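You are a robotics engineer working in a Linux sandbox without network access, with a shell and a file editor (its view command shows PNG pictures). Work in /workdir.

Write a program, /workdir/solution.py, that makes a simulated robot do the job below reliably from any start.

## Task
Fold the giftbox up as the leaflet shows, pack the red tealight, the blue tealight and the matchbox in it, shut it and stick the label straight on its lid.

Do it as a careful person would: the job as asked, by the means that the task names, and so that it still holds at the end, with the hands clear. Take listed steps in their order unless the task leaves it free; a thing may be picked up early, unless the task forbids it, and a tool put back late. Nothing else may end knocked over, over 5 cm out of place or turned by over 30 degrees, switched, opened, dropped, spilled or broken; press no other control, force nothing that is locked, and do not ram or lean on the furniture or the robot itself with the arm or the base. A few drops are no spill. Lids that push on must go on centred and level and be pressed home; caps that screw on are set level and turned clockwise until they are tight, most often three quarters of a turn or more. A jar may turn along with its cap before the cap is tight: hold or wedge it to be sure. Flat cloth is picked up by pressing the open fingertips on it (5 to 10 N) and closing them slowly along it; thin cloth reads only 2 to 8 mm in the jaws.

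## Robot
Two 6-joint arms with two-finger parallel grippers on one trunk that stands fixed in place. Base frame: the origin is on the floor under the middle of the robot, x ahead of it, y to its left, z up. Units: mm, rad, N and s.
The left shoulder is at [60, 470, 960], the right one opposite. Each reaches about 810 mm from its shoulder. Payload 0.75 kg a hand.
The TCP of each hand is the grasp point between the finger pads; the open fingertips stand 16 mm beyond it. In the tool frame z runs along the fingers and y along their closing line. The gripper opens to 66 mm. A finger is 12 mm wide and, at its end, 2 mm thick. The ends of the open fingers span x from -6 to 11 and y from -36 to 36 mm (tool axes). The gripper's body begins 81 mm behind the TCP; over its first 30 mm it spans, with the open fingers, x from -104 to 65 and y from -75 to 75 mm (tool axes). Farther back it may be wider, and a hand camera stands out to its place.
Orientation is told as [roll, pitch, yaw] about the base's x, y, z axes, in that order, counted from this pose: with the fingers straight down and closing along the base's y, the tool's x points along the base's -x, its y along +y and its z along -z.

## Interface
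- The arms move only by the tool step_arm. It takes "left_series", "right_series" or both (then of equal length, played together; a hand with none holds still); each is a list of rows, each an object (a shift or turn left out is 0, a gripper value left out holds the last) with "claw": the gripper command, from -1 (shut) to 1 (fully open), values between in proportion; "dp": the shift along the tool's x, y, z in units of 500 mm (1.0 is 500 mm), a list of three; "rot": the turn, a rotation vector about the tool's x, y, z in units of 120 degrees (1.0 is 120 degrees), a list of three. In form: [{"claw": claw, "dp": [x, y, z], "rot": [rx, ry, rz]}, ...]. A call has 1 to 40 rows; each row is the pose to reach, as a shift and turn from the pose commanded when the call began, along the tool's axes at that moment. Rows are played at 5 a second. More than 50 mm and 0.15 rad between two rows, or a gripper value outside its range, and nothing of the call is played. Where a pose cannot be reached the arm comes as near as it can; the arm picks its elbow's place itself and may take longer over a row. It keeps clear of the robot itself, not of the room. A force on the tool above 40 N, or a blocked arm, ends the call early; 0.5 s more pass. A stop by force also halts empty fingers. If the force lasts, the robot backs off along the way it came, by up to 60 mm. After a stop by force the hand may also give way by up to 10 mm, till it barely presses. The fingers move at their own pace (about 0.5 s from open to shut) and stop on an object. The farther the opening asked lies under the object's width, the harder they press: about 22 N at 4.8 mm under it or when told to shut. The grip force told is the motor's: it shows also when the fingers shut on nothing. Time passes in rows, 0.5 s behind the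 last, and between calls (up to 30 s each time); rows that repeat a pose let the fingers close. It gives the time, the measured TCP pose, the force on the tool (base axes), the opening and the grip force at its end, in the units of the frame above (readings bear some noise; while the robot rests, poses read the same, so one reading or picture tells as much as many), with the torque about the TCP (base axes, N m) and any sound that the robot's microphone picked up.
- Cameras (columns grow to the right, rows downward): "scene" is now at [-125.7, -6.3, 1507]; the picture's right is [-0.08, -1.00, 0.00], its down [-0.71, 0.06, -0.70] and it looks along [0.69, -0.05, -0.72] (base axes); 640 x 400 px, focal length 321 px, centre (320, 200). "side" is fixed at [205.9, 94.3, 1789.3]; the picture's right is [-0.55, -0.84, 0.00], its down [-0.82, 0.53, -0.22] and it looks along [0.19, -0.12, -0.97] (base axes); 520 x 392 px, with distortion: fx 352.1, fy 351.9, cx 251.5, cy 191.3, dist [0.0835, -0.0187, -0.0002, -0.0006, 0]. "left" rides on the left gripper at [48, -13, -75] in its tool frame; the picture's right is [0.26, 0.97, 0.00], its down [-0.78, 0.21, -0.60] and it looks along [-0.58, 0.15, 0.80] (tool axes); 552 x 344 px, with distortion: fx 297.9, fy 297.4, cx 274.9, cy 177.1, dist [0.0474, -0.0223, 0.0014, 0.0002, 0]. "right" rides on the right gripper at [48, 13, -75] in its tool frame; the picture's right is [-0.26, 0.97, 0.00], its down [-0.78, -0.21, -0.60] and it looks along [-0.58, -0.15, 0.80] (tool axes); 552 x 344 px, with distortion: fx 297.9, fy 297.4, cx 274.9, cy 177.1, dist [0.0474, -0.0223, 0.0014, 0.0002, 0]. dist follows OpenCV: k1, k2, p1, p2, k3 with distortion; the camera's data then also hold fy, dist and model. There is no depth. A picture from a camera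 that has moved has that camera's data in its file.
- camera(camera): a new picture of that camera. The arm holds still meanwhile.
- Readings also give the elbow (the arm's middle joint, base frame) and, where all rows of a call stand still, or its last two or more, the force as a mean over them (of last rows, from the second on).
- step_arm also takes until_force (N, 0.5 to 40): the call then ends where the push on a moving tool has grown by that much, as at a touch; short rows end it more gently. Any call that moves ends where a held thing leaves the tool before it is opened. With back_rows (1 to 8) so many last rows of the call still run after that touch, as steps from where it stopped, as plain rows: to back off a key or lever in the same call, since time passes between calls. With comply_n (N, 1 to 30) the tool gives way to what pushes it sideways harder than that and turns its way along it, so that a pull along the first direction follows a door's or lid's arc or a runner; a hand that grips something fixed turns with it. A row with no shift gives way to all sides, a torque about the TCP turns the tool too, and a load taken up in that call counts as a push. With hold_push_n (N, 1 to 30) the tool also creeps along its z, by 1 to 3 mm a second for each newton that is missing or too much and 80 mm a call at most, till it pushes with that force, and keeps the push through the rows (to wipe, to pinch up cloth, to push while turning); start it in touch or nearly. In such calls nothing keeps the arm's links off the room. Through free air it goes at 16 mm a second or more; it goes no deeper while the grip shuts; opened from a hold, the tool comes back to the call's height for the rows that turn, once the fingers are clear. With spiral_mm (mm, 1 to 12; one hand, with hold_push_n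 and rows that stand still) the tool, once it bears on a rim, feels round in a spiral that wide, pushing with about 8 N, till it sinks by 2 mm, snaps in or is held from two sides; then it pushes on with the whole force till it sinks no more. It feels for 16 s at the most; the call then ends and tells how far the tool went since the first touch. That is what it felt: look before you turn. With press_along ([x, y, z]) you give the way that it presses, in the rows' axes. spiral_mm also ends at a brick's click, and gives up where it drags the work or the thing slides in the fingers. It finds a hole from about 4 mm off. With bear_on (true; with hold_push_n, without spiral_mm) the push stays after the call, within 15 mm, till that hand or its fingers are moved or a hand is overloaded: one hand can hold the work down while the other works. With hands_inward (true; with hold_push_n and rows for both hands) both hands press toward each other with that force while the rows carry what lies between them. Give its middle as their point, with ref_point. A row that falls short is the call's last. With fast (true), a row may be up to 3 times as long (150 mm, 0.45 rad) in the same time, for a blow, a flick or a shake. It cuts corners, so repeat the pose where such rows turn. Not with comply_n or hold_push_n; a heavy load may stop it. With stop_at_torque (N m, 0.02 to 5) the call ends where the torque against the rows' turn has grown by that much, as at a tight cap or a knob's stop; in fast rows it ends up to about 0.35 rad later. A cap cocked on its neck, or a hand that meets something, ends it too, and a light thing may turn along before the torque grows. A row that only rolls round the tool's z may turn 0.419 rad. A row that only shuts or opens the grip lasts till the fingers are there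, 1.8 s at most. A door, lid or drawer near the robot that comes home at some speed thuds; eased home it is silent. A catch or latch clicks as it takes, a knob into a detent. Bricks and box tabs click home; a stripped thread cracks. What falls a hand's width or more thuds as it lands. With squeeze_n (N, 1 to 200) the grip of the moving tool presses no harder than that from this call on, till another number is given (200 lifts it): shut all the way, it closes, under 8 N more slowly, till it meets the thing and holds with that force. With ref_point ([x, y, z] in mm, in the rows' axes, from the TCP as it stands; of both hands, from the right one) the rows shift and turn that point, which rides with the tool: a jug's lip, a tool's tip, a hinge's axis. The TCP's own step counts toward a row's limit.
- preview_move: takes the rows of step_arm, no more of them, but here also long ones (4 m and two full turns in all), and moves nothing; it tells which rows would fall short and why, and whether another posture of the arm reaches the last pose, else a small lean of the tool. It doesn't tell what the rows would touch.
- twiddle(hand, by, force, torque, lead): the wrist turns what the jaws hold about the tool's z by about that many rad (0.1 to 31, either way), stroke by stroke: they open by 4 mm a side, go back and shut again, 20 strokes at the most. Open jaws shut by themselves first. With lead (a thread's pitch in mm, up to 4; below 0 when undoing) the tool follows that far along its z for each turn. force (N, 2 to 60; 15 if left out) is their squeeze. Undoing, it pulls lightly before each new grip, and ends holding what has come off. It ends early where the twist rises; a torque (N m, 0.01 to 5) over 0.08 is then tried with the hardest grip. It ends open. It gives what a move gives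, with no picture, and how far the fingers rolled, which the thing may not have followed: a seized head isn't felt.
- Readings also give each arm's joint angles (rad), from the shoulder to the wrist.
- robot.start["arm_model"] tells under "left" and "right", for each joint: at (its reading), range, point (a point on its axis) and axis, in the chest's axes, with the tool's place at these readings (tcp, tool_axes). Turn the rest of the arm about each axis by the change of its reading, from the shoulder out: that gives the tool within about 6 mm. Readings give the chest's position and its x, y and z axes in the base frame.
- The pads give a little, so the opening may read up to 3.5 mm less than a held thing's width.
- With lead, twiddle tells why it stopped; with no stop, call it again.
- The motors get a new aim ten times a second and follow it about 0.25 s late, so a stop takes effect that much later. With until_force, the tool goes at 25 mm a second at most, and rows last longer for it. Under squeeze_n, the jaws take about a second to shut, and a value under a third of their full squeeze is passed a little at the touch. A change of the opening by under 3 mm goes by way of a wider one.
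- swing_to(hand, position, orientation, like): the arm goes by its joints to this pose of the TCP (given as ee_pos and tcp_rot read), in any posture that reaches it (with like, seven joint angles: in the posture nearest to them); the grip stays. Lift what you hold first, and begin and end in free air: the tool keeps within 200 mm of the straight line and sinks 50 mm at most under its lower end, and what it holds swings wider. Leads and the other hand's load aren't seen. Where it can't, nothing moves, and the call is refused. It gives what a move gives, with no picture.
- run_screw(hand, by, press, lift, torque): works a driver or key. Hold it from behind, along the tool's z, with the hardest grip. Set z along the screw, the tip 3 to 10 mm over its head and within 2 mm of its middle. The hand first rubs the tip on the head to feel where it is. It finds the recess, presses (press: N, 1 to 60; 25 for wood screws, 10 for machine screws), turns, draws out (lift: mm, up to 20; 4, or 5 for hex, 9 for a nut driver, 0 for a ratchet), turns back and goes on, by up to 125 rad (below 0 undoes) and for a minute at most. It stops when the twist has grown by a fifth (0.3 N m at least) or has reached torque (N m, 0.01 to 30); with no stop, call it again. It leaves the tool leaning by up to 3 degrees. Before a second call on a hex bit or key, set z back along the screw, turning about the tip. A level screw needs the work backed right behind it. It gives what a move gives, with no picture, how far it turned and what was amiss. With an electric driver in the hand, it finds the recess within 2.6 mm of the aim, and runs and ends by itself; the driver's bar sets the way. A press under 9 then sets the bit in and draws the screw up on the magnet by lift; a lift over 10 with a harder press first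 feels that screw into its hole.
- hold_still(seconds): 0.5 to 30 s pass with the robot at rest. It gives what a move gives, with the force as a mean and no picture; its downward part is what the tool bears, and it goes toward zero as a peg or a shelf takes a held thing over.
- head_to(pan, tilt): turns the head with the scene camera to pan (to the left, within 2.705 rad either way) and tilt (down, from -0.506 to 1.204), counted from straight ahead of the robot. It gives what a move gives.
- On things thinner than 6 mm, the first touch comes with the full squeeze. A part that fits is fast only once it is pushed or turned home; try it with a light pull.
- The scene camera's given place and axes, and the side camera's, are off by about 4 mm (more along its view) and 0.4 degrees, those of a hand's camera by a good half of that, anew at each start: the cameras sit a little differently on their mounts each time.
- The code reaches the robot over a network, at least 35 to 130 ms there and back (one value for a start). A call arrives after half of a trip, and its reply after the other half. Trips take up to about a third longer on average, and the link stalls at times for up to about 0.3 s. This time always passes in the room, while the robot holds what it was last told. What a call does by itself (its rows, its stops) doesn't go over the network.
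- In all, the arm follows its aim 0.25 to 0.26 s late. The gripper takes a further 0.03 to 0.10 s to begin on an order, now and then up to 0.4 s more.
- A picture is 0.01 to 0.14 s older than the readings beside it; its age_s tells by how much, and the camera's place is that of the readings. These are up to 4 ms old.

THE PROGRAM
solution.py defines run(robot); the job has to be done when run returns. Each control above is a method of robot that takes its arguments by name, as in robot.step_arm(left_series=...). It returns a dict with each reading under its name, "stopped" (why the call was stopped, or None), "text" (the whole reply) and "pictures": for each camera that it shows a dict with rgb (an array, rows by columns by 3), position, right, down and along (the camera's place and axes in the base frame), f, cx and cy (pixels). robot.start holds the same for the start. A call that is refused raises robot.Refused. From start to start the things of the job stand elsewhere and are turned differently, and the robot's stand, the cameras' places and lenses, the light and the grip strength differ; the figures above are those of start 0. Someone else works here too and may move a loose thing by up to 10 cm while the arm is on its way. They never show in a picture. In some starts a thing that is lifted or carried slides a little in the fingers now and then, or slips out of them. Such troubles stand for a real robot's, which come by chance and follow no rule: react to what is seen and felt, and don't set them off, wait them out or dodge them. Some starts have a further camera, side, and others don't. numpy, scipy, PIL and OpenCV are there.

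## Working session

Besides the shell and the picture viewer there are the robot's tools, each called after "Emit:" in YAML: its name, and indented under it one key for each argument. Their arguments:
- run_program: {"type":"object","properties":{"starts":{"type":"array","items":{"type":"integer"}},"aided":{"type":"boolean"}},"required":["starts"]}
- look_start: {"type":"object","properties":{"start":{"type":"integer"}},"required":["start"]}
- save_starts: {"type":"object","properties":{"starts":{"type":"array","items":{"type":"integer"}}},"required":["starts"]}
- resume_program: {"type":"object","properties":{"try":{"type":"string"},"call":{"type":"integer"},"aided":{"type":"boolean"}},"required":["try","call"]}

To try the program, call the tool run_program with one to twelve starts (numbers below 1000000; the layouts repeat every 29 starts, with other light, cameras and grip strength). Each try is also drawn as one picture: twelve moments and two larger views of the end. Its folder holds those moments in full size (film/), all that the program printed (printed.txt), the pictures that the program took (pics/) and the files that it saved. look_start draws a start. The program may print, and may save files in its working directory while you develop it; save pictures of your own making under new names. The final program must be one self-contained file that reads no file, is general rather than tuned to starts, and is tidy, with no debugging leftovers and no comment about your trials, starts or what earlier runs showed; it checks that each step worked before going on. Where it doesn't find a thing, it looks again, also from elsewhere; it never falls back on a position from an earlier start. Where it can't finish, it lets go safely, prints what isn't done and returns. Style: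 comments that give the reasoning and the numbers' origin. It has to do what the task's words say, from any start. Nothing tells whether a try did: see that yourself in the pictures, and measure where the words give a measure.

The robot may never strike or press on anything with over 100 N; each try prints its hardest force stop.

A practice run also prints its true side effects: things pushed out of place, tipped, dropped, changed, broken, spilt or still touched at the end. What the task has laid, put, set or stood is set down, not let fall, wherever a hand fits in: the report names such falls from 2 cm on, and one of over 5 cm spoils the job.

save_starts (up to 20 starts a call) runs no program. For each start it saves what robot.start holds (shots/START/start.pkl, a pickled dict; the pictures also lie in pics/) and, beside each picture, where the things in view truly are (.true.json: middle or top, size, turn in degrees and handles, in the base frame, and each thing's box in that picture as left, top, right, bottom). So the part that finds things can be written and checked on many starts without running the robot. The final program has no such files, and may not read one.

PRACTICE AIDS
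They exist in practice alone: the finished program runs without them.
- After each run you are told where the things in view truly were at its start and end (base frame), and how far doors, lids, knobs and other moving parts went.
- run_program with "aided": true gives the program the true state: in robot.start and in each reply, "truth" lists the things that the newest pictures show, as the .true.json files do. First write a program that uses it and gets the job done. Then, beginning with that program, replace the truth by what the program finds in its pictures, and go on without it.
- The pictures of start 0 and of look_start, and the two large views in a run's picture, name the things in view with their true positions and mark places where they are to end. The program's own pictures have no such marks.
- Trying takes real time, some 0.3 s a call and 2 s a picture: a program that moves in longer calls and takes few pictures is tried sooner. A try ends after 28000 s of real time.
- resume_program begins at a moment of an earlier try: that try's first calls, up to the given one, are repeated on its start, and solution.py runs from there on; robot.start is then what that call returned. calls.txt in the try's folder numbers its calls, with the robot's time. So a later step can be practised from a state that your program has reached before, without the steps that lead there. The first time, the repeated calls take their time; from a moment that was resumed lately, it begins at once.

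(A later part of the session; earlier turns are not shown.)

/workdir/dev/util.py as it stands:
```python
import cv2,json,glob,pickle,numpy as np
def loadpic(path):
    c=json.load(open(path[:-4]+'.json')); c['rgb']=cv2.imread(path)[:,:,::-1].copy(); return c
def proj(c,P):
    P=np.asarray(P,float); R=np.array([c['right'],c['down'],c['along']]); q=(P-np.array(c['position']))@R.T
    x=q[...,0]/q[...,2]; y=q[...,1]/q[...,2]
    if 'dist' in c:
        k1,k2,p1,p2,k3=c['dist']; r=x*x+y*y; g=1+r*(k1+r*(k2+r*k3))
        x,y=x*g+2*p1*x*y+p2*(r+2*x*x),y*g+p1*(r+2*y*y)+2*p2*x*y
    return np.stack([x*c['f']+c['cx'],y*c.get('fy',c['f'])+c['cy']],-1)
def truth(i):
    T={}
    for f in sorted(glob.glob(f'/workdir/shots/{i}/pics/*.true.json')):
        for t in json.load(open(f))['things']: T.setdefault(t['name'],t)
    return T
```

```bash
cd /workdir/dev; cat p7_room.py p8_hands.py devlib.py lib.py plan.py mk.sh
```

```text
# ---------------------------------------------------------------- keeping clear of things

TABLE = MAT - 8                          # the board is 8 mm thick
DECK = np.array([180.0, 833.0])          # x and z of the front edge of the robot's own platform
LEAFLET_X = 720.0                        # the leaflet stands beyond this
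FOREARM_RADIUS = 42.0


def shell(xs, ys, zs, step=12.0):
    """Points all over a block's faces."""
    axes = [np.linspace(a, b, int((b - a) / step) + 2) for a, b in (xs, ys, zs)]
    points = np.stack(np.meshgrid(*axes), -1).reshape(-1, 3)
    return points[((points == points.min(0)) | (points == points.max(0))).any(1)]


BODY_SHELL = {hand: np.vstack([shell(*zip(part.corners.min(0), part.corners.max(0)), 20) for part in BODY[hand]])
              for hand in HANDS}
FINGER_SHELL = np.vstack([np.linspace(FINGER.corners[k], FINGER.corners[n], 6)
                          for k, n in ((0, 4), (1, 5), (2, 6), (3, 7), (4, 8), (5, 10), (6, 12), (7, 14))])


def hand_shell(hand, opening):
    finger = FINGER_SHELL + [0, opening / 2, 0]
    return np.vstack([finger, finger * [1, -1, 1], BODY_SHELL[hand]])


def segment_distance(points, a, b):
    share = np.clip((points - a) @ (b - a) / ((b - a) @ (b - a)), 0, 1)
    return np.linalg.norm(points - a - share[:, None] * (b - a), axis=1)


def strain(arm, T):
    """0 if the arm takes the pose with ease; grows as it nears a limit, to 1 at the limit and on."""
    q = arm.reading_for(T)
    short = np.linalg.norm(arm.pose_at(q)[:3, 3] - T[:3, 3])
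    # A straight wrist (joint 5 at 0) or a stretched elbow (joint 3 at 2.94) makes the joints race.
    margins = np.r_[q - JOINT_MIN, JOINT_MAX - q, q[4] - 0.12, 2.75 - q[2], 2.4 - abs(q[3])]
    return max(0, 1 - (margins.min() - 0.08) / 0.15) + max(0, short - 1)


class Room:
    """What a hand could run into: the box, the things on the table, the robot's platform, the other arm."""

    def __init__(self, arms):
        self.arms = arms
        self.box = None
        self.solids = {}                 # name: points on its surface

    def obstacles(self, hand, box=True, other=True, without=()):
        clouds = [points for name, points in self.solids.items() if name not in without]
        if box and self.box is not None:
            clouds += [apply(pose, PANEL_POINTS[name][::2]) for name, pose in zip(NAMES, self.box.poses())
                       if name not in without]
        if other:
            arm = self.arms[LEFT if hand == RIGHT else RIGHT]
            clouds.append(apply(arm.goal, hand_shell(arm.hand, 33 * (arm.claw + 1))))
            elbow, wrist, axes, _ = links(arm.hand, joints_for(arm.hand, arm.goal))
            ring = FOREARM_RADIUS * np.array([turn(axes[3] * k * np.pi / 4) @ axes[2] for k in range(8)])
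            clouds.append((np.linspace(elbow, wrist + 30 * unit(wrist - elbow), 14)[:, None] + ring).reshape(-1, 3))
        return np.vstack(clouds + [np.zeros((1, 3))]).astype(np.float32)

    def gap(self, hand, T, opening, obstacles, ground=True):
        """The least distance (mm) of hand and forearm from the obstacles and the fixed surroundings."""
        local = ((obstacles - T[:3, 3]) @ T[:3, :3]).astype(np.float32)
        near = local[(np.abs(local - [-20, 0, -100]) < [135, 120, 160]).all(1)]
        gaps = [40.0]
        if len(near):
            gaps += [finger_distance(near, opening).min(), body_distance(hand, near).min()]
        elbow, wrist, _, _ = links(hand, joints_for(hand, T))
        gaps.append(segment_distance(obstacles, elbow, wrist).min() - FOREARM_RADIUS)
        outside = hand_shell(hand, opening)
        points = apply(T, outside)
        gaps += [LEAFLET_X - points[:, 0].max(), (points[0 if ground else len(FINGER_SHELL) * 2:, 2] - MAT).min()]
        # The robot minds its platform by its readings, the hand meets it by its true pose.
        read = apply(forward(hand, self.arms[hand].reading_for(T)), outside)
        gaps.append(np.max(np.vstack([points, read])[:, ::2] - DECK, axis=1).min() - 10)
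        return min(gaps)

    def route(self, hand, goal, opening, obstacles, margin=18.0):
        """Poses from where the hand is to the goal: away, across by the joints, and in."""
        arm = self.arms[hand]

        def cost(poses):
            gaps = np.array([self.gap(hand, T, opening, obstacles) for T in poses])
            return (np.maximum(0, margin - gaps) ** 2).sum() + 300 * np.maximum(0, 2 - gaps).sum()

        def exits(T):
            found = []
            outward, up = np.array([0, -MIRROR[hand], 0]), np.array([0, 0, 1])
            for way in (0 * up, 40 * up, 90 * up, 160 * up, -50 * T[:3, 2], 70 * outward, 70 * outward + 60 * up,
                        -70 * T[:3, 2] + 70 * up, 130 * outward + 120 * up):
                count = int(np.linalg.norm(way) / 12) + 1
                poses = [shifted(T, way * k / count) for k in range(count + 1)]
                if not way.any() or strain(arm, poses[-1]) < 1:
                    found.append((cost(poses[1:]) * way.any() + 0.3 * np.linalg.norm(way), poses))
            return found

        def across(A, B):
            a, b = arm.reading_for(A), arm.reading_for(B)
            count = int(np.abs(b - a) @ [500, 450, 350, 150, 200, 80] / 25) + 2
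            return [A] + [arm.pose_at(q) for q in np.linspace(a, b, count + 1)[1:-1]] + [B]

        direct = across(arm.goal, goal)
        if cost(direct[1:-1]) == 0:
            return direct
        best, entries = (np.inf, None), exits(goal)
        for ends, away, back in sorted(((a[0] + b[0], a[1], b[1]) for a in exits(arm.goal) for b in entries),
                                       key=lambda choice: choice[0]):
            if ends >= best[0]:
                break
            middle = across(away[-1], back[-1])
            total = ends + cost(middle[1:-1]) + 2 * len(middle)
            if total < best[0]:
                best = (total, [away[-1]] + middle[1:-1] + [back[-1], goal])
        return best[1]


# ---------------------------------------------------------------- moving about and looking

class Unfinished(Exception):
    """The job cannot go on."""


def side_hand(side):
    return RIGHT if side > 0 else LEFT


def mirrored(lean, side):
    """Leans are written for the right hand on the box's right side."""
    return np.array([side * lean[0], lean[1], side * lean[2]], float)


AHEAD = rz(-90 * DEG)                    # box axes when its front faces the robot
AT_REST = (330, 360, MAT + 190), (15, 0, 20)        # fingertips (x, outward, z) and lean of an idle hand

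# Fingertips (from the middle of the blank) and leans for calibrating: from high up to low down,
# with the turns of the wrist that the folding needs.
CALIBRATION = [((90, -30, 150), (10, 15, 0)), ((150, 0, 110), (10, 0, 85)), ((110, 50, 70), (15, 5, 170)),
               ((100, 0, 50), (35, 5, 130)), ((90, 20, 50), (38, 12, 70)), ((110, -20, 45), (35, 10, 0)),
               ((120, 0, 45), (5, -18, -45)), ((150, -70, 50), (-8, 22, 25))]


class Worker(Rig):
    """The robot, with what it knows of the room."""

    def __init__(self, robot):
        super().__init__(robot)
        self.room = Room(self.arms)
        self.head_error = np.zeros(6)

    @property
    def box(self):
        return self.room.box

    def travel(self, hand, T, claw=None, speed=180, without=()):
        """Through free air to T; the jaws go to `claw` once the hand has drawn away."""
        arm = self.arms[hand]
        claw = arm.claw if claw is None else claw
        opening = 33 * (max(claw, arm.claw) + 1)
        keys = self.room.route(hand, T, opening, self.room.obstacles(hand, without=without))
        if arm.adrift:
            self.move({hand: [keys[0]]})
            self.swing(hand, keys[0])
        paths = [(arm.goal, arm.claw, np.zeros(3))]
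        # Thin the keys out to rows of even pace.
        dense = [blend(A, B, (k + 1) / n) for A, B in zip([arm.goal] + keys, keys)
                 for n in [rows_between(A, B, 20)] for k in range(n)]
        away = rows_between(arm.goal, keys[0], 20)
        for k, (pose, after) in enumerate(zip(dense, dense[1:] + [None])):
            if after is None or rows_between(paths[-1][0], after, speed) > 1 or k == away - 1:
                paths.append((pose, claw if k >= away else arm.claw, np.zeros(3)))
        return self.play({hand: paths[1:]}, free=True)

    def rest(self, hand):
        (x, y, z), lean = AT_REST
        side = MIRROR[hand]
        self.travel(hand, frame(AHEAD, (x, -side * y, z)) @ tip_at((0, 0, 0), mirrored(lean, side)), 1)

    def eased(self, hand, T, margin):
        """T, drawn toward the shoulder until it is in easy reach and raised until it is clear."""
        obstacles = self.room.obstacles(hand)
        for _ in range(25):
            if strain(self.arms[hand], T) > 0.3:
                T = shifted(T, 12 * unit((shoulder(hand) - T[:3, 3]) * [1, 1, 0]))
            elif self.room.gap(hand, T, 66, obstacles) < margin:
                T = shifted(T, [0, 0, 10])
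        return T

    def view(self, camera):
        picture = self.call("camera", camera=camera)["pictures"][camera]
        if camera in HANDS:
            return hand_view(self.arms[camera], picture)
        given = camera_pose(picture)
        return View(picture, lambda: given @ frame(turn(self.head_error[:3]), self.head_error[3:]))

    def calibrate(self, hand):
        """Learn the arm's errors from how the flat blank shows in its camera."""
        arm, side, views = self.arms[hand], MIRROR[hand], []
        middle = frame(AHEAD, apply(self.box.frame, [0, 66, 0]))
        for n, ((x, y, z), lean) in enumerate(CALIBRATION):
            T = middle @ tip_at((side * x, y, z), mirrored(lean, side))
            self.travel(hand, self.eased(hand, T, 35 if n < 2 else 20), 1)
            views.append(self.view(hand))
            reading = arm.reading_for(arm.goal)
            matches = fit(self.box, views, [(arm.error, 0 * arm.SPREAD, arm.SPREAD)],
                          (70, 50, 35, 25, 15, 8, 4) if n < 2 else (25, 12, 6, 4))
            arm.goal = arm.pose_at(reading)
            self.note("cal", hand, n, "%.2f" % agreement(self.box, matches[-1:]))
        return agreement(self.box, matches)

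    def note(self, *words):
        pass


import pickle, time
np.set_printoptions(linewidth=200,suppress=True,precision=1)
SHORT={'giftbox ':'','right ':'R','left ':'L',' wall':'','outer':'out','inner':'in','front':'f','back':'b',' ear':'ear','lid wing':'wing',' flap':''}
def short(n):
    for a,b in SHORT.items(): n=n.replace(a,b)
    return n
def tstate(r):
    o=[]
    for t in r.get('truth',[]):
        if t['name']=='giftbox': o.append('box %s %.0f t%s'%(np.array(t['centre']).astype(int),t['yaw'],t['tilt']))
        elif 'now' in t and abs(t['now'])>0.35: o.append(('%s %.0f' if abs(t['now'])>9 else '%s %.1f')%(short(t['name']),t['now']))
    return ', '.join(sorted(o))
class DevRig(Worker):
    def __init__(s,robot): s.log=[]; s.n=0; s.truth={short(t['name']):dict(t,n=0) for t in robot.start.get('truth',[])}; super().__init__(robot)
    def call(s,name,**k):
        r=super().call(name,**k); s.n+=1
        s.log.append(dict(name=name,n=s.n,r={a:b for a,b in r.items() if a!='pictures'}))
        for t in r.get('truth',[]): s.truth[short(t['name'])]=t; t['n']=s.n
        if name=='camera': pickle.dump(dict(cam=k['camera'],pic=r['pictures'][k['camera']],arms=s.arms,head=s.head_error,truth=s.truth,box=s.box),open('view_%03d.pkl'%s.n,'wb'))
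        if r['stopped']: print('   STOP',s.n,r['stopped'][:110])
        for l in r['text'].split('\n'):
            if l.split(':')[0].replace('left_','').replace('right_','') not in('time_s','ee_pos','tcp_rot','contact_force','torque','opening','grasp_force','joint angles','elbow','chest position','chest axes','head pan, tilt','mean force','taken','stops so far') and 'joints allow' not in l and not l.startswith('stopped'): print('   TEXT',s.n,l[:160])
        return r
    def pic(s,*cams):
        for c in cams: r=s.call('camera',camera=c)
        return r
    def show(s,tag,B=None,hands=HANDS):
        o='%d %s t%.0f '%(s.n,tag,s.reply['time_s'])
        for h in hands:
            a=s.arms[h]; p=apply(a.pose,TIP); m=-s.miss(h); F=a.force
            if B is not None: p=apply(inverse(B),p); m=B[:3,:3].T@m; F=B[:3,:3].T@F
            o+='%s%s e%s F%s o%.0f '%(h[0],p,m,np.round(F).astype(int),a.opening)
        print(o,'|',tstate(s.log[-1]['r'] if s.log else s.reply))
    def note(s,*w): print('  ',s.n,*w)
    def save(s,name='state'):
        d={k:v for k,v in s.__dict__.items() if k not in('robot','log','reply') and not callable(v)}
        pickle.dump(d,open('%s_%d.pkl'%(name,s.n),'wb')); print('SAVED',name,s.n)
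    def load(s,path):
        s.__dict__.update(pickle.load(open(path,'rb')))
    def dump(s): pickle.dump(dict(log=s.log,start=s.robot.start),open('log.pkl','wb'))
def load_cal4(rig):
    C=pickle.load(open('/workdir/dev/cal4.pkl','rb'))
    for h,a in rig.arms.items():
        x=C[h]['x']; a.error=np.r_[x[:6]/200,x[12:15],x[15:17]/500,-x[19:23]/200*GS]; a.goal=a.pose
GS=-1
def aim(p,along,xdir,point=TIP):
    z=unit(along); x=unit(np.asarray(xdir,float)-z*np.dot(z,xdir)); R=np.column_stack([x,np.cross(z,x),z])
    return frame(R,np.asarray(p,float)-R@point)
def ang(g,name):
    for t in g.log[-1]['r'].get('truth',[]):
        if short(t['name'])==name: return t['now']
    return float('nan')
def boxframe(g,old=None):
    for t in (g.log[-1]['r'] if g.log else g.reply).get('truth',[]):
        if t['name']=='giftbox': return frame(rz(t['yaw']*DEG),(*t['centre'][:2],748))
    return old
def sweep(g,B,hand,state,name,spot,angles,leans,opening,finger,force,speed=60,extra=(0,0,0),**opt):
    keys=[]
    for a in angles:
        P=panel_poses({**state,name:a})[name]; T=touch(P,name,spot,lean_at(leans,a),opening,finger)
        keys.append((B@T,claw_for(opening),B[:3,:3]@(P[:3,2]*(force(a) if callable(force) else force)+extra)))
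    g.move({hand:keys},speed=speed,**opt); return keys
def pin(g,B,hand,xy,lean,force=22,opening=0,high=60):
    H=lambda z:B@tip_at((*xy,z),lean)
    g.move({hand:[(H(high),claw_for(opening)),H(13)]},free=True); g.settle([hand])
    g.move({hand:[H(4),(H(4),None,np.array([0,0,-force]))]},speed=30); return H
def flap_under(g,B,hand,Y):
    s=MIRROR[hand]; F=lambda x,y,z:B[:3,:3]@np.array([x,y,z],float)
    def P(x,z,roll=12,op=66): return B@aim((s*x,Y,z),(-s*np.sin(roll*DEG),0,-np.cos(roll*DEG)),(0,-1,0),np.array([4.5,-op/2*s,16.]))
    g.move({hand:[(P(220,40),1),P(220,10)]},free=True); g.settle([hand])
    N=6
    g.move({hand:[P(220,1),(P(220,1),1,F(0,0,-4)),(P(213,1),1,F(-s*2,0,-4)),(P(213,1),1,F(-s*N,0,-3)),(P(213,1),1,F(-s*N,0,-3))]},speed=20)
    g.move({hand:[(P(213,7),1,F(-s*N,0,0)),P(213,7),P(222,7)]},speed=20); g.show('lifted',B,[hand])
    g.move({hand:[P(222,7,30),P(221,1,30),(P(220,1,30),1,F(0,0,-3))]},speed=60)
    g.move({hand:[(P(208,1,30),1,F(-2*s,0,-3))]},speed=20); g.show('under',B,[hand])
    return P
def overlay(model,view,reach=3,S=1.0,flip=False):
    im=cv2.resize(view.rgb.clip(0,255).astype(np.uint8)[:,:,::-1],None,fx=S,fy=S,interpolation=cv2.INTER_CUBIC)
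    _,_,uv,_,backed=model.edges(view); m=model.match(view,reach); ok=(m.weight>0)&(abs(m.misses(model.poses()))<1.5)
    for p,b,o,e in zip(uv,backed,ok,m.expected):
        c=(128,128,128) if not e else ((255,255,0) if b else (0,255,255)) if o else ((255,0,0) if b else (0,0,255))
        cv2.circle(im,tuple(np.round(((p+.5)*S-.5)*8).astype(int)),8,c,-1,cv2.LINE_AA,3)
    return im[::-1,::-1].copy() if flip else im
def tile(ims,cols,out='/workdir/pics/a.png'):
    H=max(i.shape[0] for i in ims);W=max(i.shape[1] for i in ims); M=np.zeros((H*((len(ims)+cols-1)//cols),W*cols,3),np.uint8)
    for k,i in enumerate(ims): M[k//cols*H:k//cols*H+i.shape[0],k%cols*W:k%cols*W+i.shape[1]]=i
    cv2.imwrite(out,M)

import sys,types,copyreg
_m=types.ModuleType('devsol'); sys.modules['devsol']=_m
for _k,_v in list(globals().items()):
    if isinstance(_v,type) and _v.__module__==globals().get('__name__','builtins'): _v.__module__='devsol'; setattr(_m,_k,_v)
def true_things(g):
    T=g.truth
    if 'label' in T: g.room.solids['feeder']=apply(frame(rz(T['label']['yaw']*DEG),(*T['label']['centre'][:2],MAT)),np.vstack([shell((-60,60),(-7,111),(0,75)),shell((-38,38),(-31,0),(70,77))]))
    for k in('red tealight','blue tealight','matchbox'):
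        if k in T: g.room.solids[k]=shell((-25,25),(-25,25),(0,22))+[*T[k]['centre'][:2],MAT]
import glob,os
for _f in sorted(glob.glob('/workdir/dev/p[0-9]*_*.py'))+['/workdir/dev/devlib.py']: exec(compile(open(_f).read(),_f,'exec'))
def draw(scenes,out='/workdir/pics/a.png',views=((0,0),(90,0),(0,90)),S=1.0,size=(380,300),centre=(0,30,90)):
    """scenes: list of (angles,[(hand,T,opening)],extra convex list). views: (azimuth,elevation)"""
    cols=[]
    for sc in scenes:
        angles,hands=sc[:2]; extra=sc[2] if len(sc)>2 else []
        row=[]
        for az,el in views:
            V=rx((el-90)*DEG)@rz(-az*DEG)   # x right, y up, z toward viewer
            im=np.full((size[1],size[0],3),255,np.uint8); polys=[]
            for n,T in panel_poses(angles).items():
                P=apply(T,np.c_[np.array(PANELS[n][3],float),np.ones(len(PANELS[n][3]))]); polys.append((P,(200,170,255),False))
            for h,T,o in hands:
                f=FINGER.corners+[0,o/2,0]
                for c in [f,f*[1,-1,1]]+[b.corners for b in BODY[h]]: polys.append((apply(T,c),(150,150,150) if h==LEFT else (200,140,90),True))
            for c in extra: polys.append((c,(120,200,120),True))
            for P,col,hull in sorted(polys,key=lambda p:(p[0].mean(0)@V[2])):
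                q=((P-centre)@V.T)[:,:2]*[S,-S]+np.array(size)/2; q=np.round(q*8).astype(np.int32)
                if hull: q=cv2.convexHull(q)
                ov=im.copy(); cv2.fillPoly(ov,[q],col,shift=3); im=cv2.addWeighted(ov,.55,im,.45,0); cv2.polylines(im,[q],True,(40,40,40),1,cv2.LINE_AA,3)
            cv2.rectangle(im,(0,0),(size[0]-1,size[1]-1),(0,0,0)); row.append(im)
        cols.append(np.hstack(row))
    cv2.imwrite(out,np.vstack(cols))
def loadview(path,latest=None):
    d=pickle.load(open(path,'rb')); 
    if d['cam'] in HANDS:
        arm=d['arms'][d['cam']]
        if latest is not None: arm.error=latest['arms'][d['cam']].error
        d['view']=hand_view(arm,d['pic'])
    else:
        G=camera_pose(d['pic']); e=d['head']; d['view']=View(d['pic'],lambda:G@frame(turn(e[:3]),e[3:]))
    return d
def offline(start=4,state=None):
    class Fake: pass
    f=Fake(); f.start=pickle.load(open('/workdir/shots/%d/start.pkl'%start,'rb')); g=DevRig(f)
    if state: g.load(state)
    return g
# offline orientation search at the working poses, right hand / right side only (mirror for left)
from lib import *
WP=[frame(AHEAD,(x,y,MAT)) for x,y in((385,-75),(385,90))]
ARM={h:Arm(h) for h in HANDS}
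def env(fx=300,px=-205): return np.vstack([shell((-330,330),(px-30,px+10),(25,85),20),shell((fx,fx+120),(-70,165),(0,76),14)]).astype(np.float32)
ENV=env()
def armcost(h,T): return sum(strain(ARM[h],W@T) for W in WP)
def cloud(angles,skip=()): 
    P=panel_poses(angles); return {n:apply(P[n],PANEL_POINTS[n]).astype(np.float32) for n in P if n not in skip}
def gaps(h,T,o,C,name=None,finger=0,extra=None):
    out={}; R=T[:3,:3].astype(np.float32); t=T[:3,3].astype(np.float32)
    for n,p in list(C.items())+[('env',ENV)]+([('other',extra)] if extra is not None else []):
        p=(p-t)@R; p=p[(np.abs(p-[-20,0,-100])<[115,100,140]).all(1)]
        if not len(p): continue
        d=body_distance(h,p).min()
        if n!=name: d=min(d,finger_distance(p,o).min()+(2 if n not in('env','other') else -4))
        elif finger: d=min(d,FINGER.distance(p*[1,-finger,1]-[0,o/2,0]).min()+2)
        out[n]=d-1
    c=apply(T,np.vstack([b.corners for b in BODY[h]])); out['mat']=(c[:,2]-np.where(abs(c[:,0])>250,15,0)).min()-4
    return out
def pen(g,m=9): return sum(max(0,m-d)**2/10 for d in g.values())
def fmt(g,m=7): return ' '.join('%s:%.0f'%(n if isinstance(n,str) else n[0]+'LR'[n[1]>0],d) for n,d in g.items() if d<m)
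def pins(h,tips,states,on='floor',extra=None,top=3,o=0,spins=range(-60,240,30)):
    CS=[cloud(a) if isinstance(a,dict) and not any(isinstance(v,np.ndarray) for v in a.values()) else a for a in states]
    C={n:np.vstack([c[n] for c in CS]) for n in CS[0]}; s=MIRROR[h]
    for tip in tips:
        best=[]
        for x in [(a,b,k) for a in range(-10,51,10) for b in range(-40,41,10) if np.hypot(a,b)<=52 for k in spins]:
            T=tip_at((*tip,4)[:3],mirrored(x,s)); a=armcost(h,T)
            if a>.6: continue
            g=gaps(h,T,o,C,on,0,extra); best.append((pen(g,14)+5*a+(np.hypot(*x[:2])/35)**2,x,fmt(g,13)))
        best.sort(key=lambda b:b[0]); print(tip,[('%.1f'%c,x,g) for c,x,g in best[:top]])
def stroke(h,name,spot,states,modes=((0,0),),extra=None,w=3,side=-1,step=15,spins=range(-75,241,30),more=None,m=9):
    s=MIRROR[h]; S=[(a,panel_poses(a)[name],cloud(a),spot[i] if isinstance(spot,list) else spot) for i,a in enumerate(states)]
    X=np.array([(a,b,k) for a in range(-60,61,step) for b in range(-60,61,step) if np.hypot(a,b)<=62 for k in spins],float)
    def cost(x,st,o,f):
        T=touch(st[1],name,st[3],mirrored(x,s),o,f*s,side); a=armcost(h,T)
        if a>3: return 500+a,T,{},a,0
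        g=gaps(h,T,o,st[2],name,f*s,extra); t=side*(apply(inverse(st[1]),apply(T,tip_of(o,f*s)))[2]-1)-1
        return pen(g,m)+6*a+max(0,t-6)*.4+(np.hypot(*x[:2])/50)**2+(more(x,T,st) if more else 0),T,g,a,t
    Q=Rotation.from_matrix([orient(*x) for x in X]).as_quat(); D=2*np.arccos(np.clip(abs(Q@Q.T),0,1)); D=np.maximum(D,abs(X[:,2]-X[:,2:])*DEG*.8)
    for o,f in modes:
        C=[np.array([cost(x,st,o,f)[0] for x in X]) for st in S]; J=C[0]; back=[]
        for c in C[1:]: M=J[:,None]+w*D**2; back.append(M.argmin(0)); J=M.min(0)+c
        k=[J.argmin()]
        for b in back[::-1]: k.append(b[k[-1]])
        xs=X[k[::-1]].copy(); rng=np.random.default_rng(0)
        loc=lambda i,x:cost(x,S[i],o,f)[0]+w*sum(np.sum(turn_of(orient(*x).T@orient(*xs[j]))**2) for j in(i-1,i+1) if 0<=j<len(xs))
        for it in range(5):
            for i in range(len(xs)):
                b=loc(i,xs[i])
                for _ in range(15):
                    x=xs[i]+rng.normal(size=3)*7/(1+it*.6); c=loc(i,x)
                    if c<b: b=c; xs[i]=x
        print('mode',o,f,'J %.1f'%J.min())
        for x,st in zip(xs,S):
            c,T,g,a,t=cost(x,st,o,f); print('  ',st[0].get(name),tuple(np.round(x).astype(int).tolist()),'c%.1f arm%.1f t%.0f'%(c,a,t),fmt(g))
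def other(h,T,o=0): return apply(T,hand_shell(h,o)).astype(np.float32)
#!/bin/bash
cd /workdir/dev; (echo "import os; os.environ[\"OMP_NUM_THREADS\"]=os.environ[\"OPENBLAS_NUM_THREADS\"]=\"1\""; cat p[0-9]*_*.py devlib.py $1) > ../solution.py; python3 -m py_compile ../solution.py
```

```bash
cd /workdir/dev; cat e16.py; echo ------; cat e18.py; echo -----; cat e19.py; echo ----; cat e20.py; cat lay.py
```

```text
def run(robot):
    g=DevRig(robot); load_cal4(g); B=frame(rz(-90*DEG),(339,-50,748))
    F=lambda x,y,z:B[:3,:3]@np.array([x,y,z],float)
    g.swing(LEFT,B@tip_at((-190,0,100),(-12,0,0))); g.swing(RIGHT,B@tip_at((20,0,80),(25,0,0)))
    H=pin(g,B,RIGHT,(20,0),(25,0,0))
    P=flap_under(g,B,LEFT,0)
    g.move({LEFT:[(P(205,2,30,o),o/33-1) for o in(56,46,36,28,22,18,18)]+[(P(205+(181-205)*t,2+24*t,30,18*(1-t)),18*(1-t)/33-1) for t in np.linspace(0,1,7)]},speed=60); g.show('pinch',B,[LEFT])
    def grip(skew,Y,out=0,al=70,d=24):
        PT=panel_poses({('top',-1):10,('inner',-1):al-10})['inner',-1]
        u=PT[:3,:3]@[-np.cos(skew*DEG),np.sin(skew*DEG),0]; n=PT[:3,2]
        R=np.column_stack([np.cross(n,-u),n,-u]); R=R if R[1,0]<0 else R*[-1,-1,1]
        return frame(R,apply(PT,[-168-d,Y,1])+u*out-R@[4.5,0,12])
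    g.move({LEFT:[B@grip(0,0,d=26)]},speed=40); g.show('steep',B,[LEFT]); g.save()
    def roll(a,y,G,lift=0):
        p=np.array([0,y,1.]); R=rx(a*DEG); return B@frame(R,p-R@p+R@[0,0,lift])@G
    def regrip(a,y,G0,G1):
        g.move({LEFT:[(roll(a,y,G0),claw_for(14)),roll(a,y,G0),roll(a,y,G0),roll(a,y,G1),roll(a,y,G1),roll(a,y,G1),(roll(a,y,G1),-1),roll(a,y,G1),roll(a,y,G1)]},speed=100); g.show('regrip',B,[LEFT])
    G=grip(15,15); regrip(0,0,grip(0,0,d=26),G)
    def pin2(y,lean,o,x=20):
        H=lambda z:B@tip_at((x,y,z),lean)
        g.move({RIGHT:[(H(50),claw_for(o)),H(18)]},free=True); g.settle([RIGHT])
        g.move({RIGHT:[H(4),(H(4),None,np.array([0,0,-24]))]},speed=30); g.show('pin',B,[RIGHT]); return H
    g.move({RIGHT:[H(4),H(50)]})
    H=pin2(-72,(15,0,0),0)
    for a in(15,26,34,42):
        g.move({LEFT:[roll(a,-46,G,2)]},speed=60); g.show('roll %d'%a,B,[LEFT])
    g.move({LEFT:[roll(20,-46,G),roll(8,-46,G),roll(0,-46,G)]},speed=80); g.show('down',B,[LEFT])
    G1=grip(-18,-15); regrip(0,0,G,G1); G=G1
    g.move({RIGHT:[H(4),H(50)]})
    H=pin2(76,(25,25,0),0,30); g.save()
    for a in(15,30,40,50):
        g.move({LEFT:[roll(-a,46,G,2)]},speed=60); g.show('roll %d'%a,B,[LEFT])
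    g.move({LEFT:[roll(-35,46,G),roll(-19,46,G)]},speed=80); g.show('down',B,[LEFT])
    G1=grip(-45,-15); regrip(-19,46,G,G1); G=G1
    for a in(40,55,65,75,85):
        g.move({LEFT:[roll(-a,46,G,2)]},speed=60); g.show('roll %d'%a,B,[LEFT])
    g.pic('scene')
    g.move({LEFT:[roll(-65,46,G),roll(-45,46,G)]},speed=80); g.show('down',B,[LEFT])
    g.save(); g.dump()
------
def run(robot):
    g=DevRig(robot); g.load('/workdir/runs/023_start4/state_54.pkl'); B=frame(rz(-88*DEG),(344,-42,748))
    F=lambda x,y,z:B[:3,:3]@np.array([x,y,z],float)
    L,R=g.arms[LEFT],g.arms[RIGHT]; T=R.goal
    leans={30:(-58,15,-90),90:(-55,15,-90),143:(-45,5,-90)}
    def K(a,off=0,dx=0):
        P=panel_poses({'back':a})['tuck']; return B@shifted(touch(P,'tuck',(-92,192),lean_at(leans,a)),-P[:3,2]*off+[dx,0,0])
    g.move({RIGHT:[T,shifted(T,F(0,0,60))],LEFT:[shifted(L.goal,F(-100,0,60))]})
    g.swing(LEFT,K(32,15,-60)); g.swing(RIGHT,B@tip_at((50,-25,80),(8,-10,165)))
    H=pin(g,B,RIGHT,(50,-25),(8,-10,165))
    g.move({LEFT:[(K(32,15,-60),-1),K(32,15)]},free=True); g.settle([LEFT])
    def rep(tag):
        o=[]
        for t in g.reply['truth']:
            n=short(t['name'])
            if n in('b','lid','tuck'): o.append('%s %.1f'%(n,t['now']))
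            if n=='giftbox': o.append('%s %s t%s'%(t['centre'],t['yaw'],t['tilt']))
            if n=='Lbear': p=apply(inverse(B),t['centre']); o.append('ear->b %.0f'%(np.arctan2(p[2]-1,p[1]-46)/DEG))
        print(g.n,tag,sorted(o),'e',B[:3,:3].T@-g.miss(LEFT))
    def go(a0,a1):
        g.move({LEFT:[K(a) for a in np.linspace(a0,a1,int(abs(a1-a0)/8)+2)[1:]]},speed=100); rep('to %d'%a1)
    rep('start'); a=28
    for b in(45,60,75,90,105,80,65,50):
        go(a,b); a=b
    g.save()
    g.move({RIGHT:[H(4),H(70),B@tip_at((185,-20,80),(10,-10,165))]}); g.swing(RIGHT,B@tip_at((185,-20,70),(25,-10,0)))
    H=pin(g,B,RIGHT,(185,-20),(25,-10,0),28); rep('pin')
    for b in(80,105,120,135,120,100,85,70,120,140,152,130,110,95,80):
        go(a,b); a=b
    g.pic('scene'); g.save(); g.dump()
-----
def run(robot):
    g=DevRig(robot); g.load('/workdir/runs/023_start4/state_54.pkl'); B=frame(rz(-88*DEG),(344,-42,748))
    F=lambda x,y,z:B[:3,:3]@np.array([x,y,z],float)
    L,R=g.arms[LEFT],g.arms[RIGHT]; X0=-85
    leans={9:(-14,-18,-90),45:(-14,-12,-90),95:(-14,-8,-90),143:(-14,-8,-90)}
    g.move({LEFT:[shifted(L.goal,F(-100,30,60))]})
    g.swing(LEFT,B@tip_at((-190,-70,130),leans[9],66,-1))
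    E=lambda y,z:B@tip_at((X0,y,z),leans[9],66,-1)
    g.move({LEFT:[E(-101,60),E(-101,10)]},free=True); g.settle([LEFT])
    g.move({LEFT:[E(-101,1),(E(-101,1),1,F(0,0,-3)),(E(-91,1),1,F(0,3,-3)),(E(-91,1),1,F(0,3,-3))]},speed=30); g.show('edge',B,[LEFT])
    def edge(a):
        P=panel_poses({'front':a})['front']; Rr=orient(*lean_at(leans,a))
        return (B@frame(Rr,apply(P,[X0,-93,0])-Rr@[4.5,-33.5,8]),1,F(0,1,0)+F(*P[:3,2])*2)
    def rep(tag):
        o=[]
        for t in g.reply['truth']:
            n=short(t['name'])
            if n in('f',): o.append('%s %.1f'%(n,t['now']))
            if n=='giftbox': o.append('%s %s t%s'%(t['centre'],t['yaw'],t['tilt']))
            if n=='Lfear': p=apply(inverse(B),t['centre']); o.append('ear->f %.0f'%(np.arctan2(p[2]-1,-p[1]-46)/DEG))
        print(g.n,tag,sorted(o),'e',B[:3,:3].T@-g.miss(LEFT))
    for rng in((14,20,28),(36,44,52,60,68)):
        g.move({LEFT:[edge(a) for a in rng]},speed=50); rep('front %d'%rng[-1])
    def go(a0,a1,f):
        sweep(g,B,LEFT,{},'front',(X0,-85),np.linspace(a0,a1,int(abs(a1-a0)/9)+2)[1:],leans,66,-1,f,speed=80); rep('to %d f%d'%(a1,f))
    go(68,110,2); go(110,130,2); go(130,62,0); g.save()
    go(62,130,1); go(130,140,2); go(140,62,0)
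    go(62,140,1); go(140,148,4); go(148,156,10); go(156,62,0)
    go(62,140,1); go(140,148,4); g.call('hold_still',seconds=20); rep('held'); go(148,62,0); g.call('hold_still',seconds=10); rep('held')
    g.save(); g.dump()
----
def run(robot):
    g=DevRig(robot); true_things(g); t0=time.process_time()
    for h in HANDS: g.rest(h)
    g.call('head_to',pan=0,tilt=0.88); v=g.view('scene'); g.room.box=find_blank(v); true_things(g); print(g.box.place[:2],g.box.place[2]/DEG,g.truth['giftbox']['centre'])
    for h in HANDS:
        print(h,g.calibrate(h),g.arms[h].error[:6]/DEG,g.arms[h].error[6:9],g.arms[h].error[18:],'cpu',time.process_time()-t0); g.show('cal'); g.rest(h)
    g.save()
    arm=g.arms[RIGHT]
    for lean in((0,0,0),(0,0,90),(0,0,180),(0,-40,0),(0,-40,180),(0,-20,90),(45,0,90),(40,0,0)):
        for z in(10,):
            rows=[];Ts=[]
            for x in np.arange(400,200,-5.):
                T=frame(AHEAD,(x,-80,MAT))@tip_at((0,0,z),lean); Ts.append(T); st=inverse(arm.command)@T
                rows.append(dict(dp=(st[:3,3]/500).tolist(),rot=(turn_of(st[:3,:3])/(120*DEG)).tolist()))
            txt=robot.preview_move(right_series=rows)['text']; import re
            m=re.search(r'row (\\d+)',txt) or re.search('row ([0-9]+)',txt); k=int(m.group(1))-1 if m else -1
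            P=apply(Ts[k],hand_shell(RIGHT,66)); d=np.max(P[:,::2]-DECK,1); print(lean,k,'gap %.0f'%d.min(),P[d.argmin()],hand_shell(RIGHT,66)[d.argmin()],txt[:200].replace('\n',' ') if lean==(0,0,0) else '')
from util import *
np.set_printoptions(linewidth=200,suppress=True,precision=0)
import os
print('L  box            board(base)        feeder(base)       label(base)        items(box frame)')
for i in range(29):
    T=truth(i); b=T['giftbox']; c=np.array(b['centre'][:2]); a=np.radians(b['yaw']); R=np.array([[np.cos(a),np.sin(a)],[-np.sin(a),np.cos(a)]])
    f=lambda k:('%4d %4d %4d'%(*T[k]['centre'][:2],T[k]['yaw'])) if k in T else '      ?       '
    g=lambda k:('%4d %4d%s'%(*(R@(np.array(T[k]['centre'][:2])-c)),'t' if T[k]['tilt'] else ' ')) if k in T else '    ?     '
    fk=[k for k in T if 'feeder' in k or 'dispens' in k]
    print('%2d'%i,f('giftbox'),'|',f('green project board'),'|',f(fk[0]) if fk else '      ?       ','|',f('label'),'|',g('red tealight'),g('blue tealight'),g('matchbox'))
```

View /workdir/start0/pics/000_scene.png

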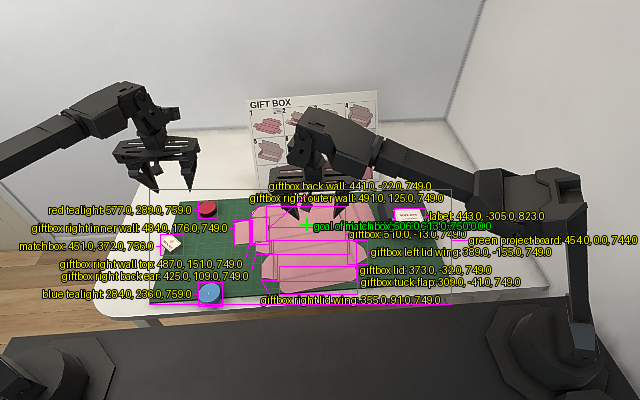

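```bash
cd /workdir/dev; OMP_NUM_THREADS=1 python3 lay.py; ls ../runs | tail -8; cat ../shots/13/pics/000_scene.true.json | head -c 2500
```

```text
L  box            board(base)        feeder(base)       label(base)        items(box frame)
 0  510  -13   98 |  454    0  -90 |       ?        |  443 -305  -90 |  289 -108   278  189   389    4 
 1  323   53  -96 |       ?        |       ?        |  396 -327  -90 | -306    6  -221  123  -268  206 
 2  333  -27  -90 |  398  -27  -90 |       ?        |  386 -332  -90 | -315   67  -257  214  -225   87 
 3  334  -14  -90 |  399  -14  -90 |       ?        |  387 -319  -90 | -308   99  -316  185  -223  102 
 4  339  -50  -90 |       ?        |       ?        |  393 -355  -90 | -369  185  -257   95  -194  214 
 5  437   17  -91 |       ?        |       ?        |  487 -289  -91 | -381  188  -209  189  -357  -15 
 6  289    0  -90 |  354    0  -90 |       ?        |  343 -305  -90 | -352   85  -350  229  -219  188 
 7  289 -100  -90 |  354 -100  -90 |  395 -405  -90 |  343 -405  -90 | -375  181  -213  206  -213  118 
 8  389 -100  -90 |  454 -100  -90 |       ?        |  443 -405  -90 | -287  -91  -364  218  -230  102 
 9  339  -50  -90 |  404  -50  -90 |       ?        |  393 -355  -90 | -335   94  -246  175  -368   23 
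10  339  -50  -90 |       ?        |       ?        |  393 -355  -90 | -368  141  -315  243t -350   -7 
11  335  -98  -90 |  400  -97  -90 |       ?        |  391 -403  -90 | -309  -23  -306   91  -380  -29 
12  390   16  -90 |  455   17  -90 |       ?        |  444 -288  -90 | -298 -103  -211  208  -378   59 
13  386  -19  -90 |       ?        |       ?        |  441 -324  -90 | -344  -64  -315  199  -328   82 
14  287   65 -105 |  354    0  -90 |       ?        |  343 -305  -90 | -328  169t -313   79  -272    0 
15  385  -52  -90 |       ?        |       ?        |  441 -356  -90 | -362   -8  -328  204  -287   72 
16  320  -92 -102 |  404  -50  -90 |       ?        |  393 -355  -90 | -412  -45  -450  123  -264  132 
17  386  -76  -90 |  451  -75  -90 |  494 -380  -90 |  442 -380  -90 | -345    9  -215  -95  -206   96 
18  389  -50  -90 |       ?        |       ?        |  443 -355  -90 | -273  256t -304   45  -219   78 
19  387  -24  -90 |  452  -24  -90 |       ?        |  442 -329  -90 | -343  -18  -306  197  -258  -43 
20  389    0  -90 |       ?        |       ?        |  443 -305  -90 | -319  -11  -211  215  -383  166 
21  334   14  -90 |  399   14  -90 |       ?        |  388 -291  -90 | -381   57  -311  239  -263   -8 
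22  385  -64  -90 |       ?        |       ?        |  438 -369  -90 | -348   72  -350  205  -319  -54 
23  386  -73  -89 |  451  -72  -89 |       ?        |  445 -378  -89 | -197  170  -383   40  -280  210 
24  392  -21  -90 |       ?        |       ?        |  487 -288  -90 | -410  175  -283  171  -268  -41 
25  332 -121  -90 |  397 -121  -90 |  438 -426  -90 |  386 -426  -90 | -331  216  -296  -34  -205  212 
26  382   11  -89 |  447   12  -89 |  493 -292  -89 |  441 -293  -89 | -355  139  -253  152  -341  -37 
27  368  -37  -90 |       ?        |       ?        |  443 -355  -90 | -335  -23  -232  154  -333   98 
28  289    0  -90 |  354    0  -90 |       ?        |  343 -305  -90 | -377  166  -277  250t -208   99 
021_start4
022_start4
023_start4
024_start4
025_start4
026_start13
026_start22
026_start6
{"time_s": 0.0, "things": [{"name": "giftbox", "centre": [386.0, -19.0, 749.0], "size": [231.0, 92.0, 2.0], "yaw": -90.0, "tilt": 0, "foot_top_z": [748.0, 750.0], "box": [275, 261, 360, 292]}, {"name": "red tealight", "centre": [321.0, 325.0, 759.0], "size": [55.0, 55.0, 22.0], "yaw": -3.0, "tilt": 0, "foot_top_z": [748.0, 770.0], "box": [175, 289, 199, 312]}, {"name": "giftbox inside", "top": [390.0, -19.0, 750.0], "size": [192.0, 66.0], "yaw": -90.0}, {"name": "blue tealight", "centre": [585.0, 296.0, 759.0], "size": [55.0, 55.0, 22.0], "yaw": 100.0, "tilt": 0, "foot_top_z": [748.0, 770.0], "box": [207, 218, 226, 234]}, {"name": "matchbox", "centre": [468.0, 309.0, 756.0], "size": [53.0, 36.0, 16.0], "yaw": -104.0, "tilt": 0, "foot_top_z": [748.0, 764.0], "box": [194, 248, 217, 264]}, {"name": "label", "centre": [441.0, -324.0, 823.0], "size": [75.0, 62.0, 0.0], "yaw": -90.0, "tilt": 0, "foot_top_z": [823.0, 824.0], "box": [407, 231, 439, 249]}, {"name": "giftbox front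 wall", "centre": [317.0, -19.0, 749.0], "moves": "turns", "axis": [0.0, 1.0, 0.0], "pivot": [340.0, -19.0, 749.0], "now": 0.0, "shut_open": [90.0, 0.0], "box": [275, 288, 361, 308]}, {"name": "giftbox right front ear", "centre": [319.0, -152.0, 749.0], "handles": [[323.0, -167.0, 749.0]], "moves": "turns", "axis": [-1.0, 0.0, 0.0], "pivot": [317.0, -133.0, 749.0], "now": -0.0, "shut_open": [90.0, 0.0], "box": [359, 288, 376, 304]}, {"name": "giftbox right outer wall", "centre": [387.0, -159.0, 749.0], "moves": "turns", "axis": [-1.0, 0.0, 0.0], "pivot": [387.0, -135.0, 749.0], "now": 0.0, "shut_open": [90.0, 0.0], "box": [355, 260, 377, 289]}, {"name": "giftbox left inner wall", "centre": [386.0, 171.0, 749.0], "handles": [[386.0, 187.0, 749.0]], "moves": "turns", "axis": [1.0, 0.0, 0.0], "pivot": [386.0, 148.0, 749.0], "now": -0.0, "shut_open": [90.0, 0.0], "box": [239, 266, 259, 293]}, {"name": "giftbox right wall top", "centre": [387.0, -185.0, 749.0], "moves": "turns", "axis": [-1.0, 0.0, 0.0], "pivot": [387.0, -182.0, 749.0], "now": -0.0, "shut_open": [90.0, 0.0], "box": [371, 260, 378, 287]}, {"name": "giftbox left wall top", "centre": [386.0, 146.0, 749.0], "moves": "turns", "axis": [1.0, 0.0, 0.0], "pivot": [386.0, 144.0, 749.0], "now": -0.0, "shut_open": [90.0, 0.0], "box": [256, 265, 260, 293]}, {"name": "giftbox right inner wall", "centre": [387.0, -210.0, 749.0], "handles": [[387.0, -225.0, 749.0]], "moves": "turns", "axis": [-1.0, 0.0, 0.0], "pivot": [387.0, -187.0, 749.0], "n
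```

```bash
cd /workdir; ls -t pics | head -40; cat runs/026_start13/printed.txt | head -60
```

```text
a.png
b.png
m0.png
[383.4 -17.1] -89.59578137161813 [386.0, -19.0, 749.0]
   10 cal left 0 0.99
   12 cal left 1 0.96
   14 cal left 2 0.97
   16 cal left 3 0.84
   18 cal left 4 0.85
   20 cal left 5 0.95
   22 cal left 6 1.00
   24 cal left 7 0.93
left 0.9338168631006345 [ 0.4 -0.2  0.4 -2.6 -0.3 -1.1] [-5.9 -2.  -1.3] [ 0.2 -0.2  1.6] cpu 2.8620598189999997
24 cal t36 l[379.2 132.5 798.9] e[-0.1 -0.9  0.7] F[-7  5  1] o66 r[ 330.1 -360.6  937.6] e[ 0.1 -0.6 -0.4] F[ 1  1 -1] o66  | box [386 -19 749] -90 t0
   27 cal right 0 1.01
   29 cal right 1 0.97
   31 cal right 2 0.97
   33 cal right 3 0.91
   35 cal right 4 0.91
   37 cal right 5 0.95
   39 cal right 6 1.00
   41 cal right 7 1.04
right 0.9596701310438318 [-0.2 -0.4  0.4  1.4 -0.4 -0.9] [-1.3 -1.9 -1.4] [-0.1  0.5  0.5] cpu 5.495685158
41 cal t65 l[328.  361.7 936.5] e[-2.   1.7 -1.5] F[ 1 -1  0] o66 r[ 379.9 -165.9  798.2] e[0.7 0.5 0.7] F[-6 -5  1] o66  | box [386 -19 749] -90 t0
SAVED state 42
(0, 0, 0) -1 gap 1 [180.8 -42.  829. ] [ 28.  38. -55.] every row is in reach
(0, 0, 90) 33 gap -4 [176.  -48.2 829. ] [-28.  59. -55.] 
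(0, 0, 180) 39 gap -5 [ 175.  -117.7  825. ] [-26.2  37.7 -51. ] 
(0, -40, 0) 23 gap -17 [163.3 -80.  804.7] [ 67.   0. -98.] 
(0, -40, 180) 10 gap -21 [159.1 -52.  805.4] [-112.  -28. -143.] 
(0, -20, 90) 24 gap -3 [176.8 -46.2 819.4] [-30.  76. -77.] 
(45, 0, 90) 31 gap -11 [ 169.  -153.7  815.8] [ 15.  76. -77.] 
(40, 0, 0) 34 gap -8 [ 166.8 -136.6  825.4] [ 67.   0. -72.] 
```

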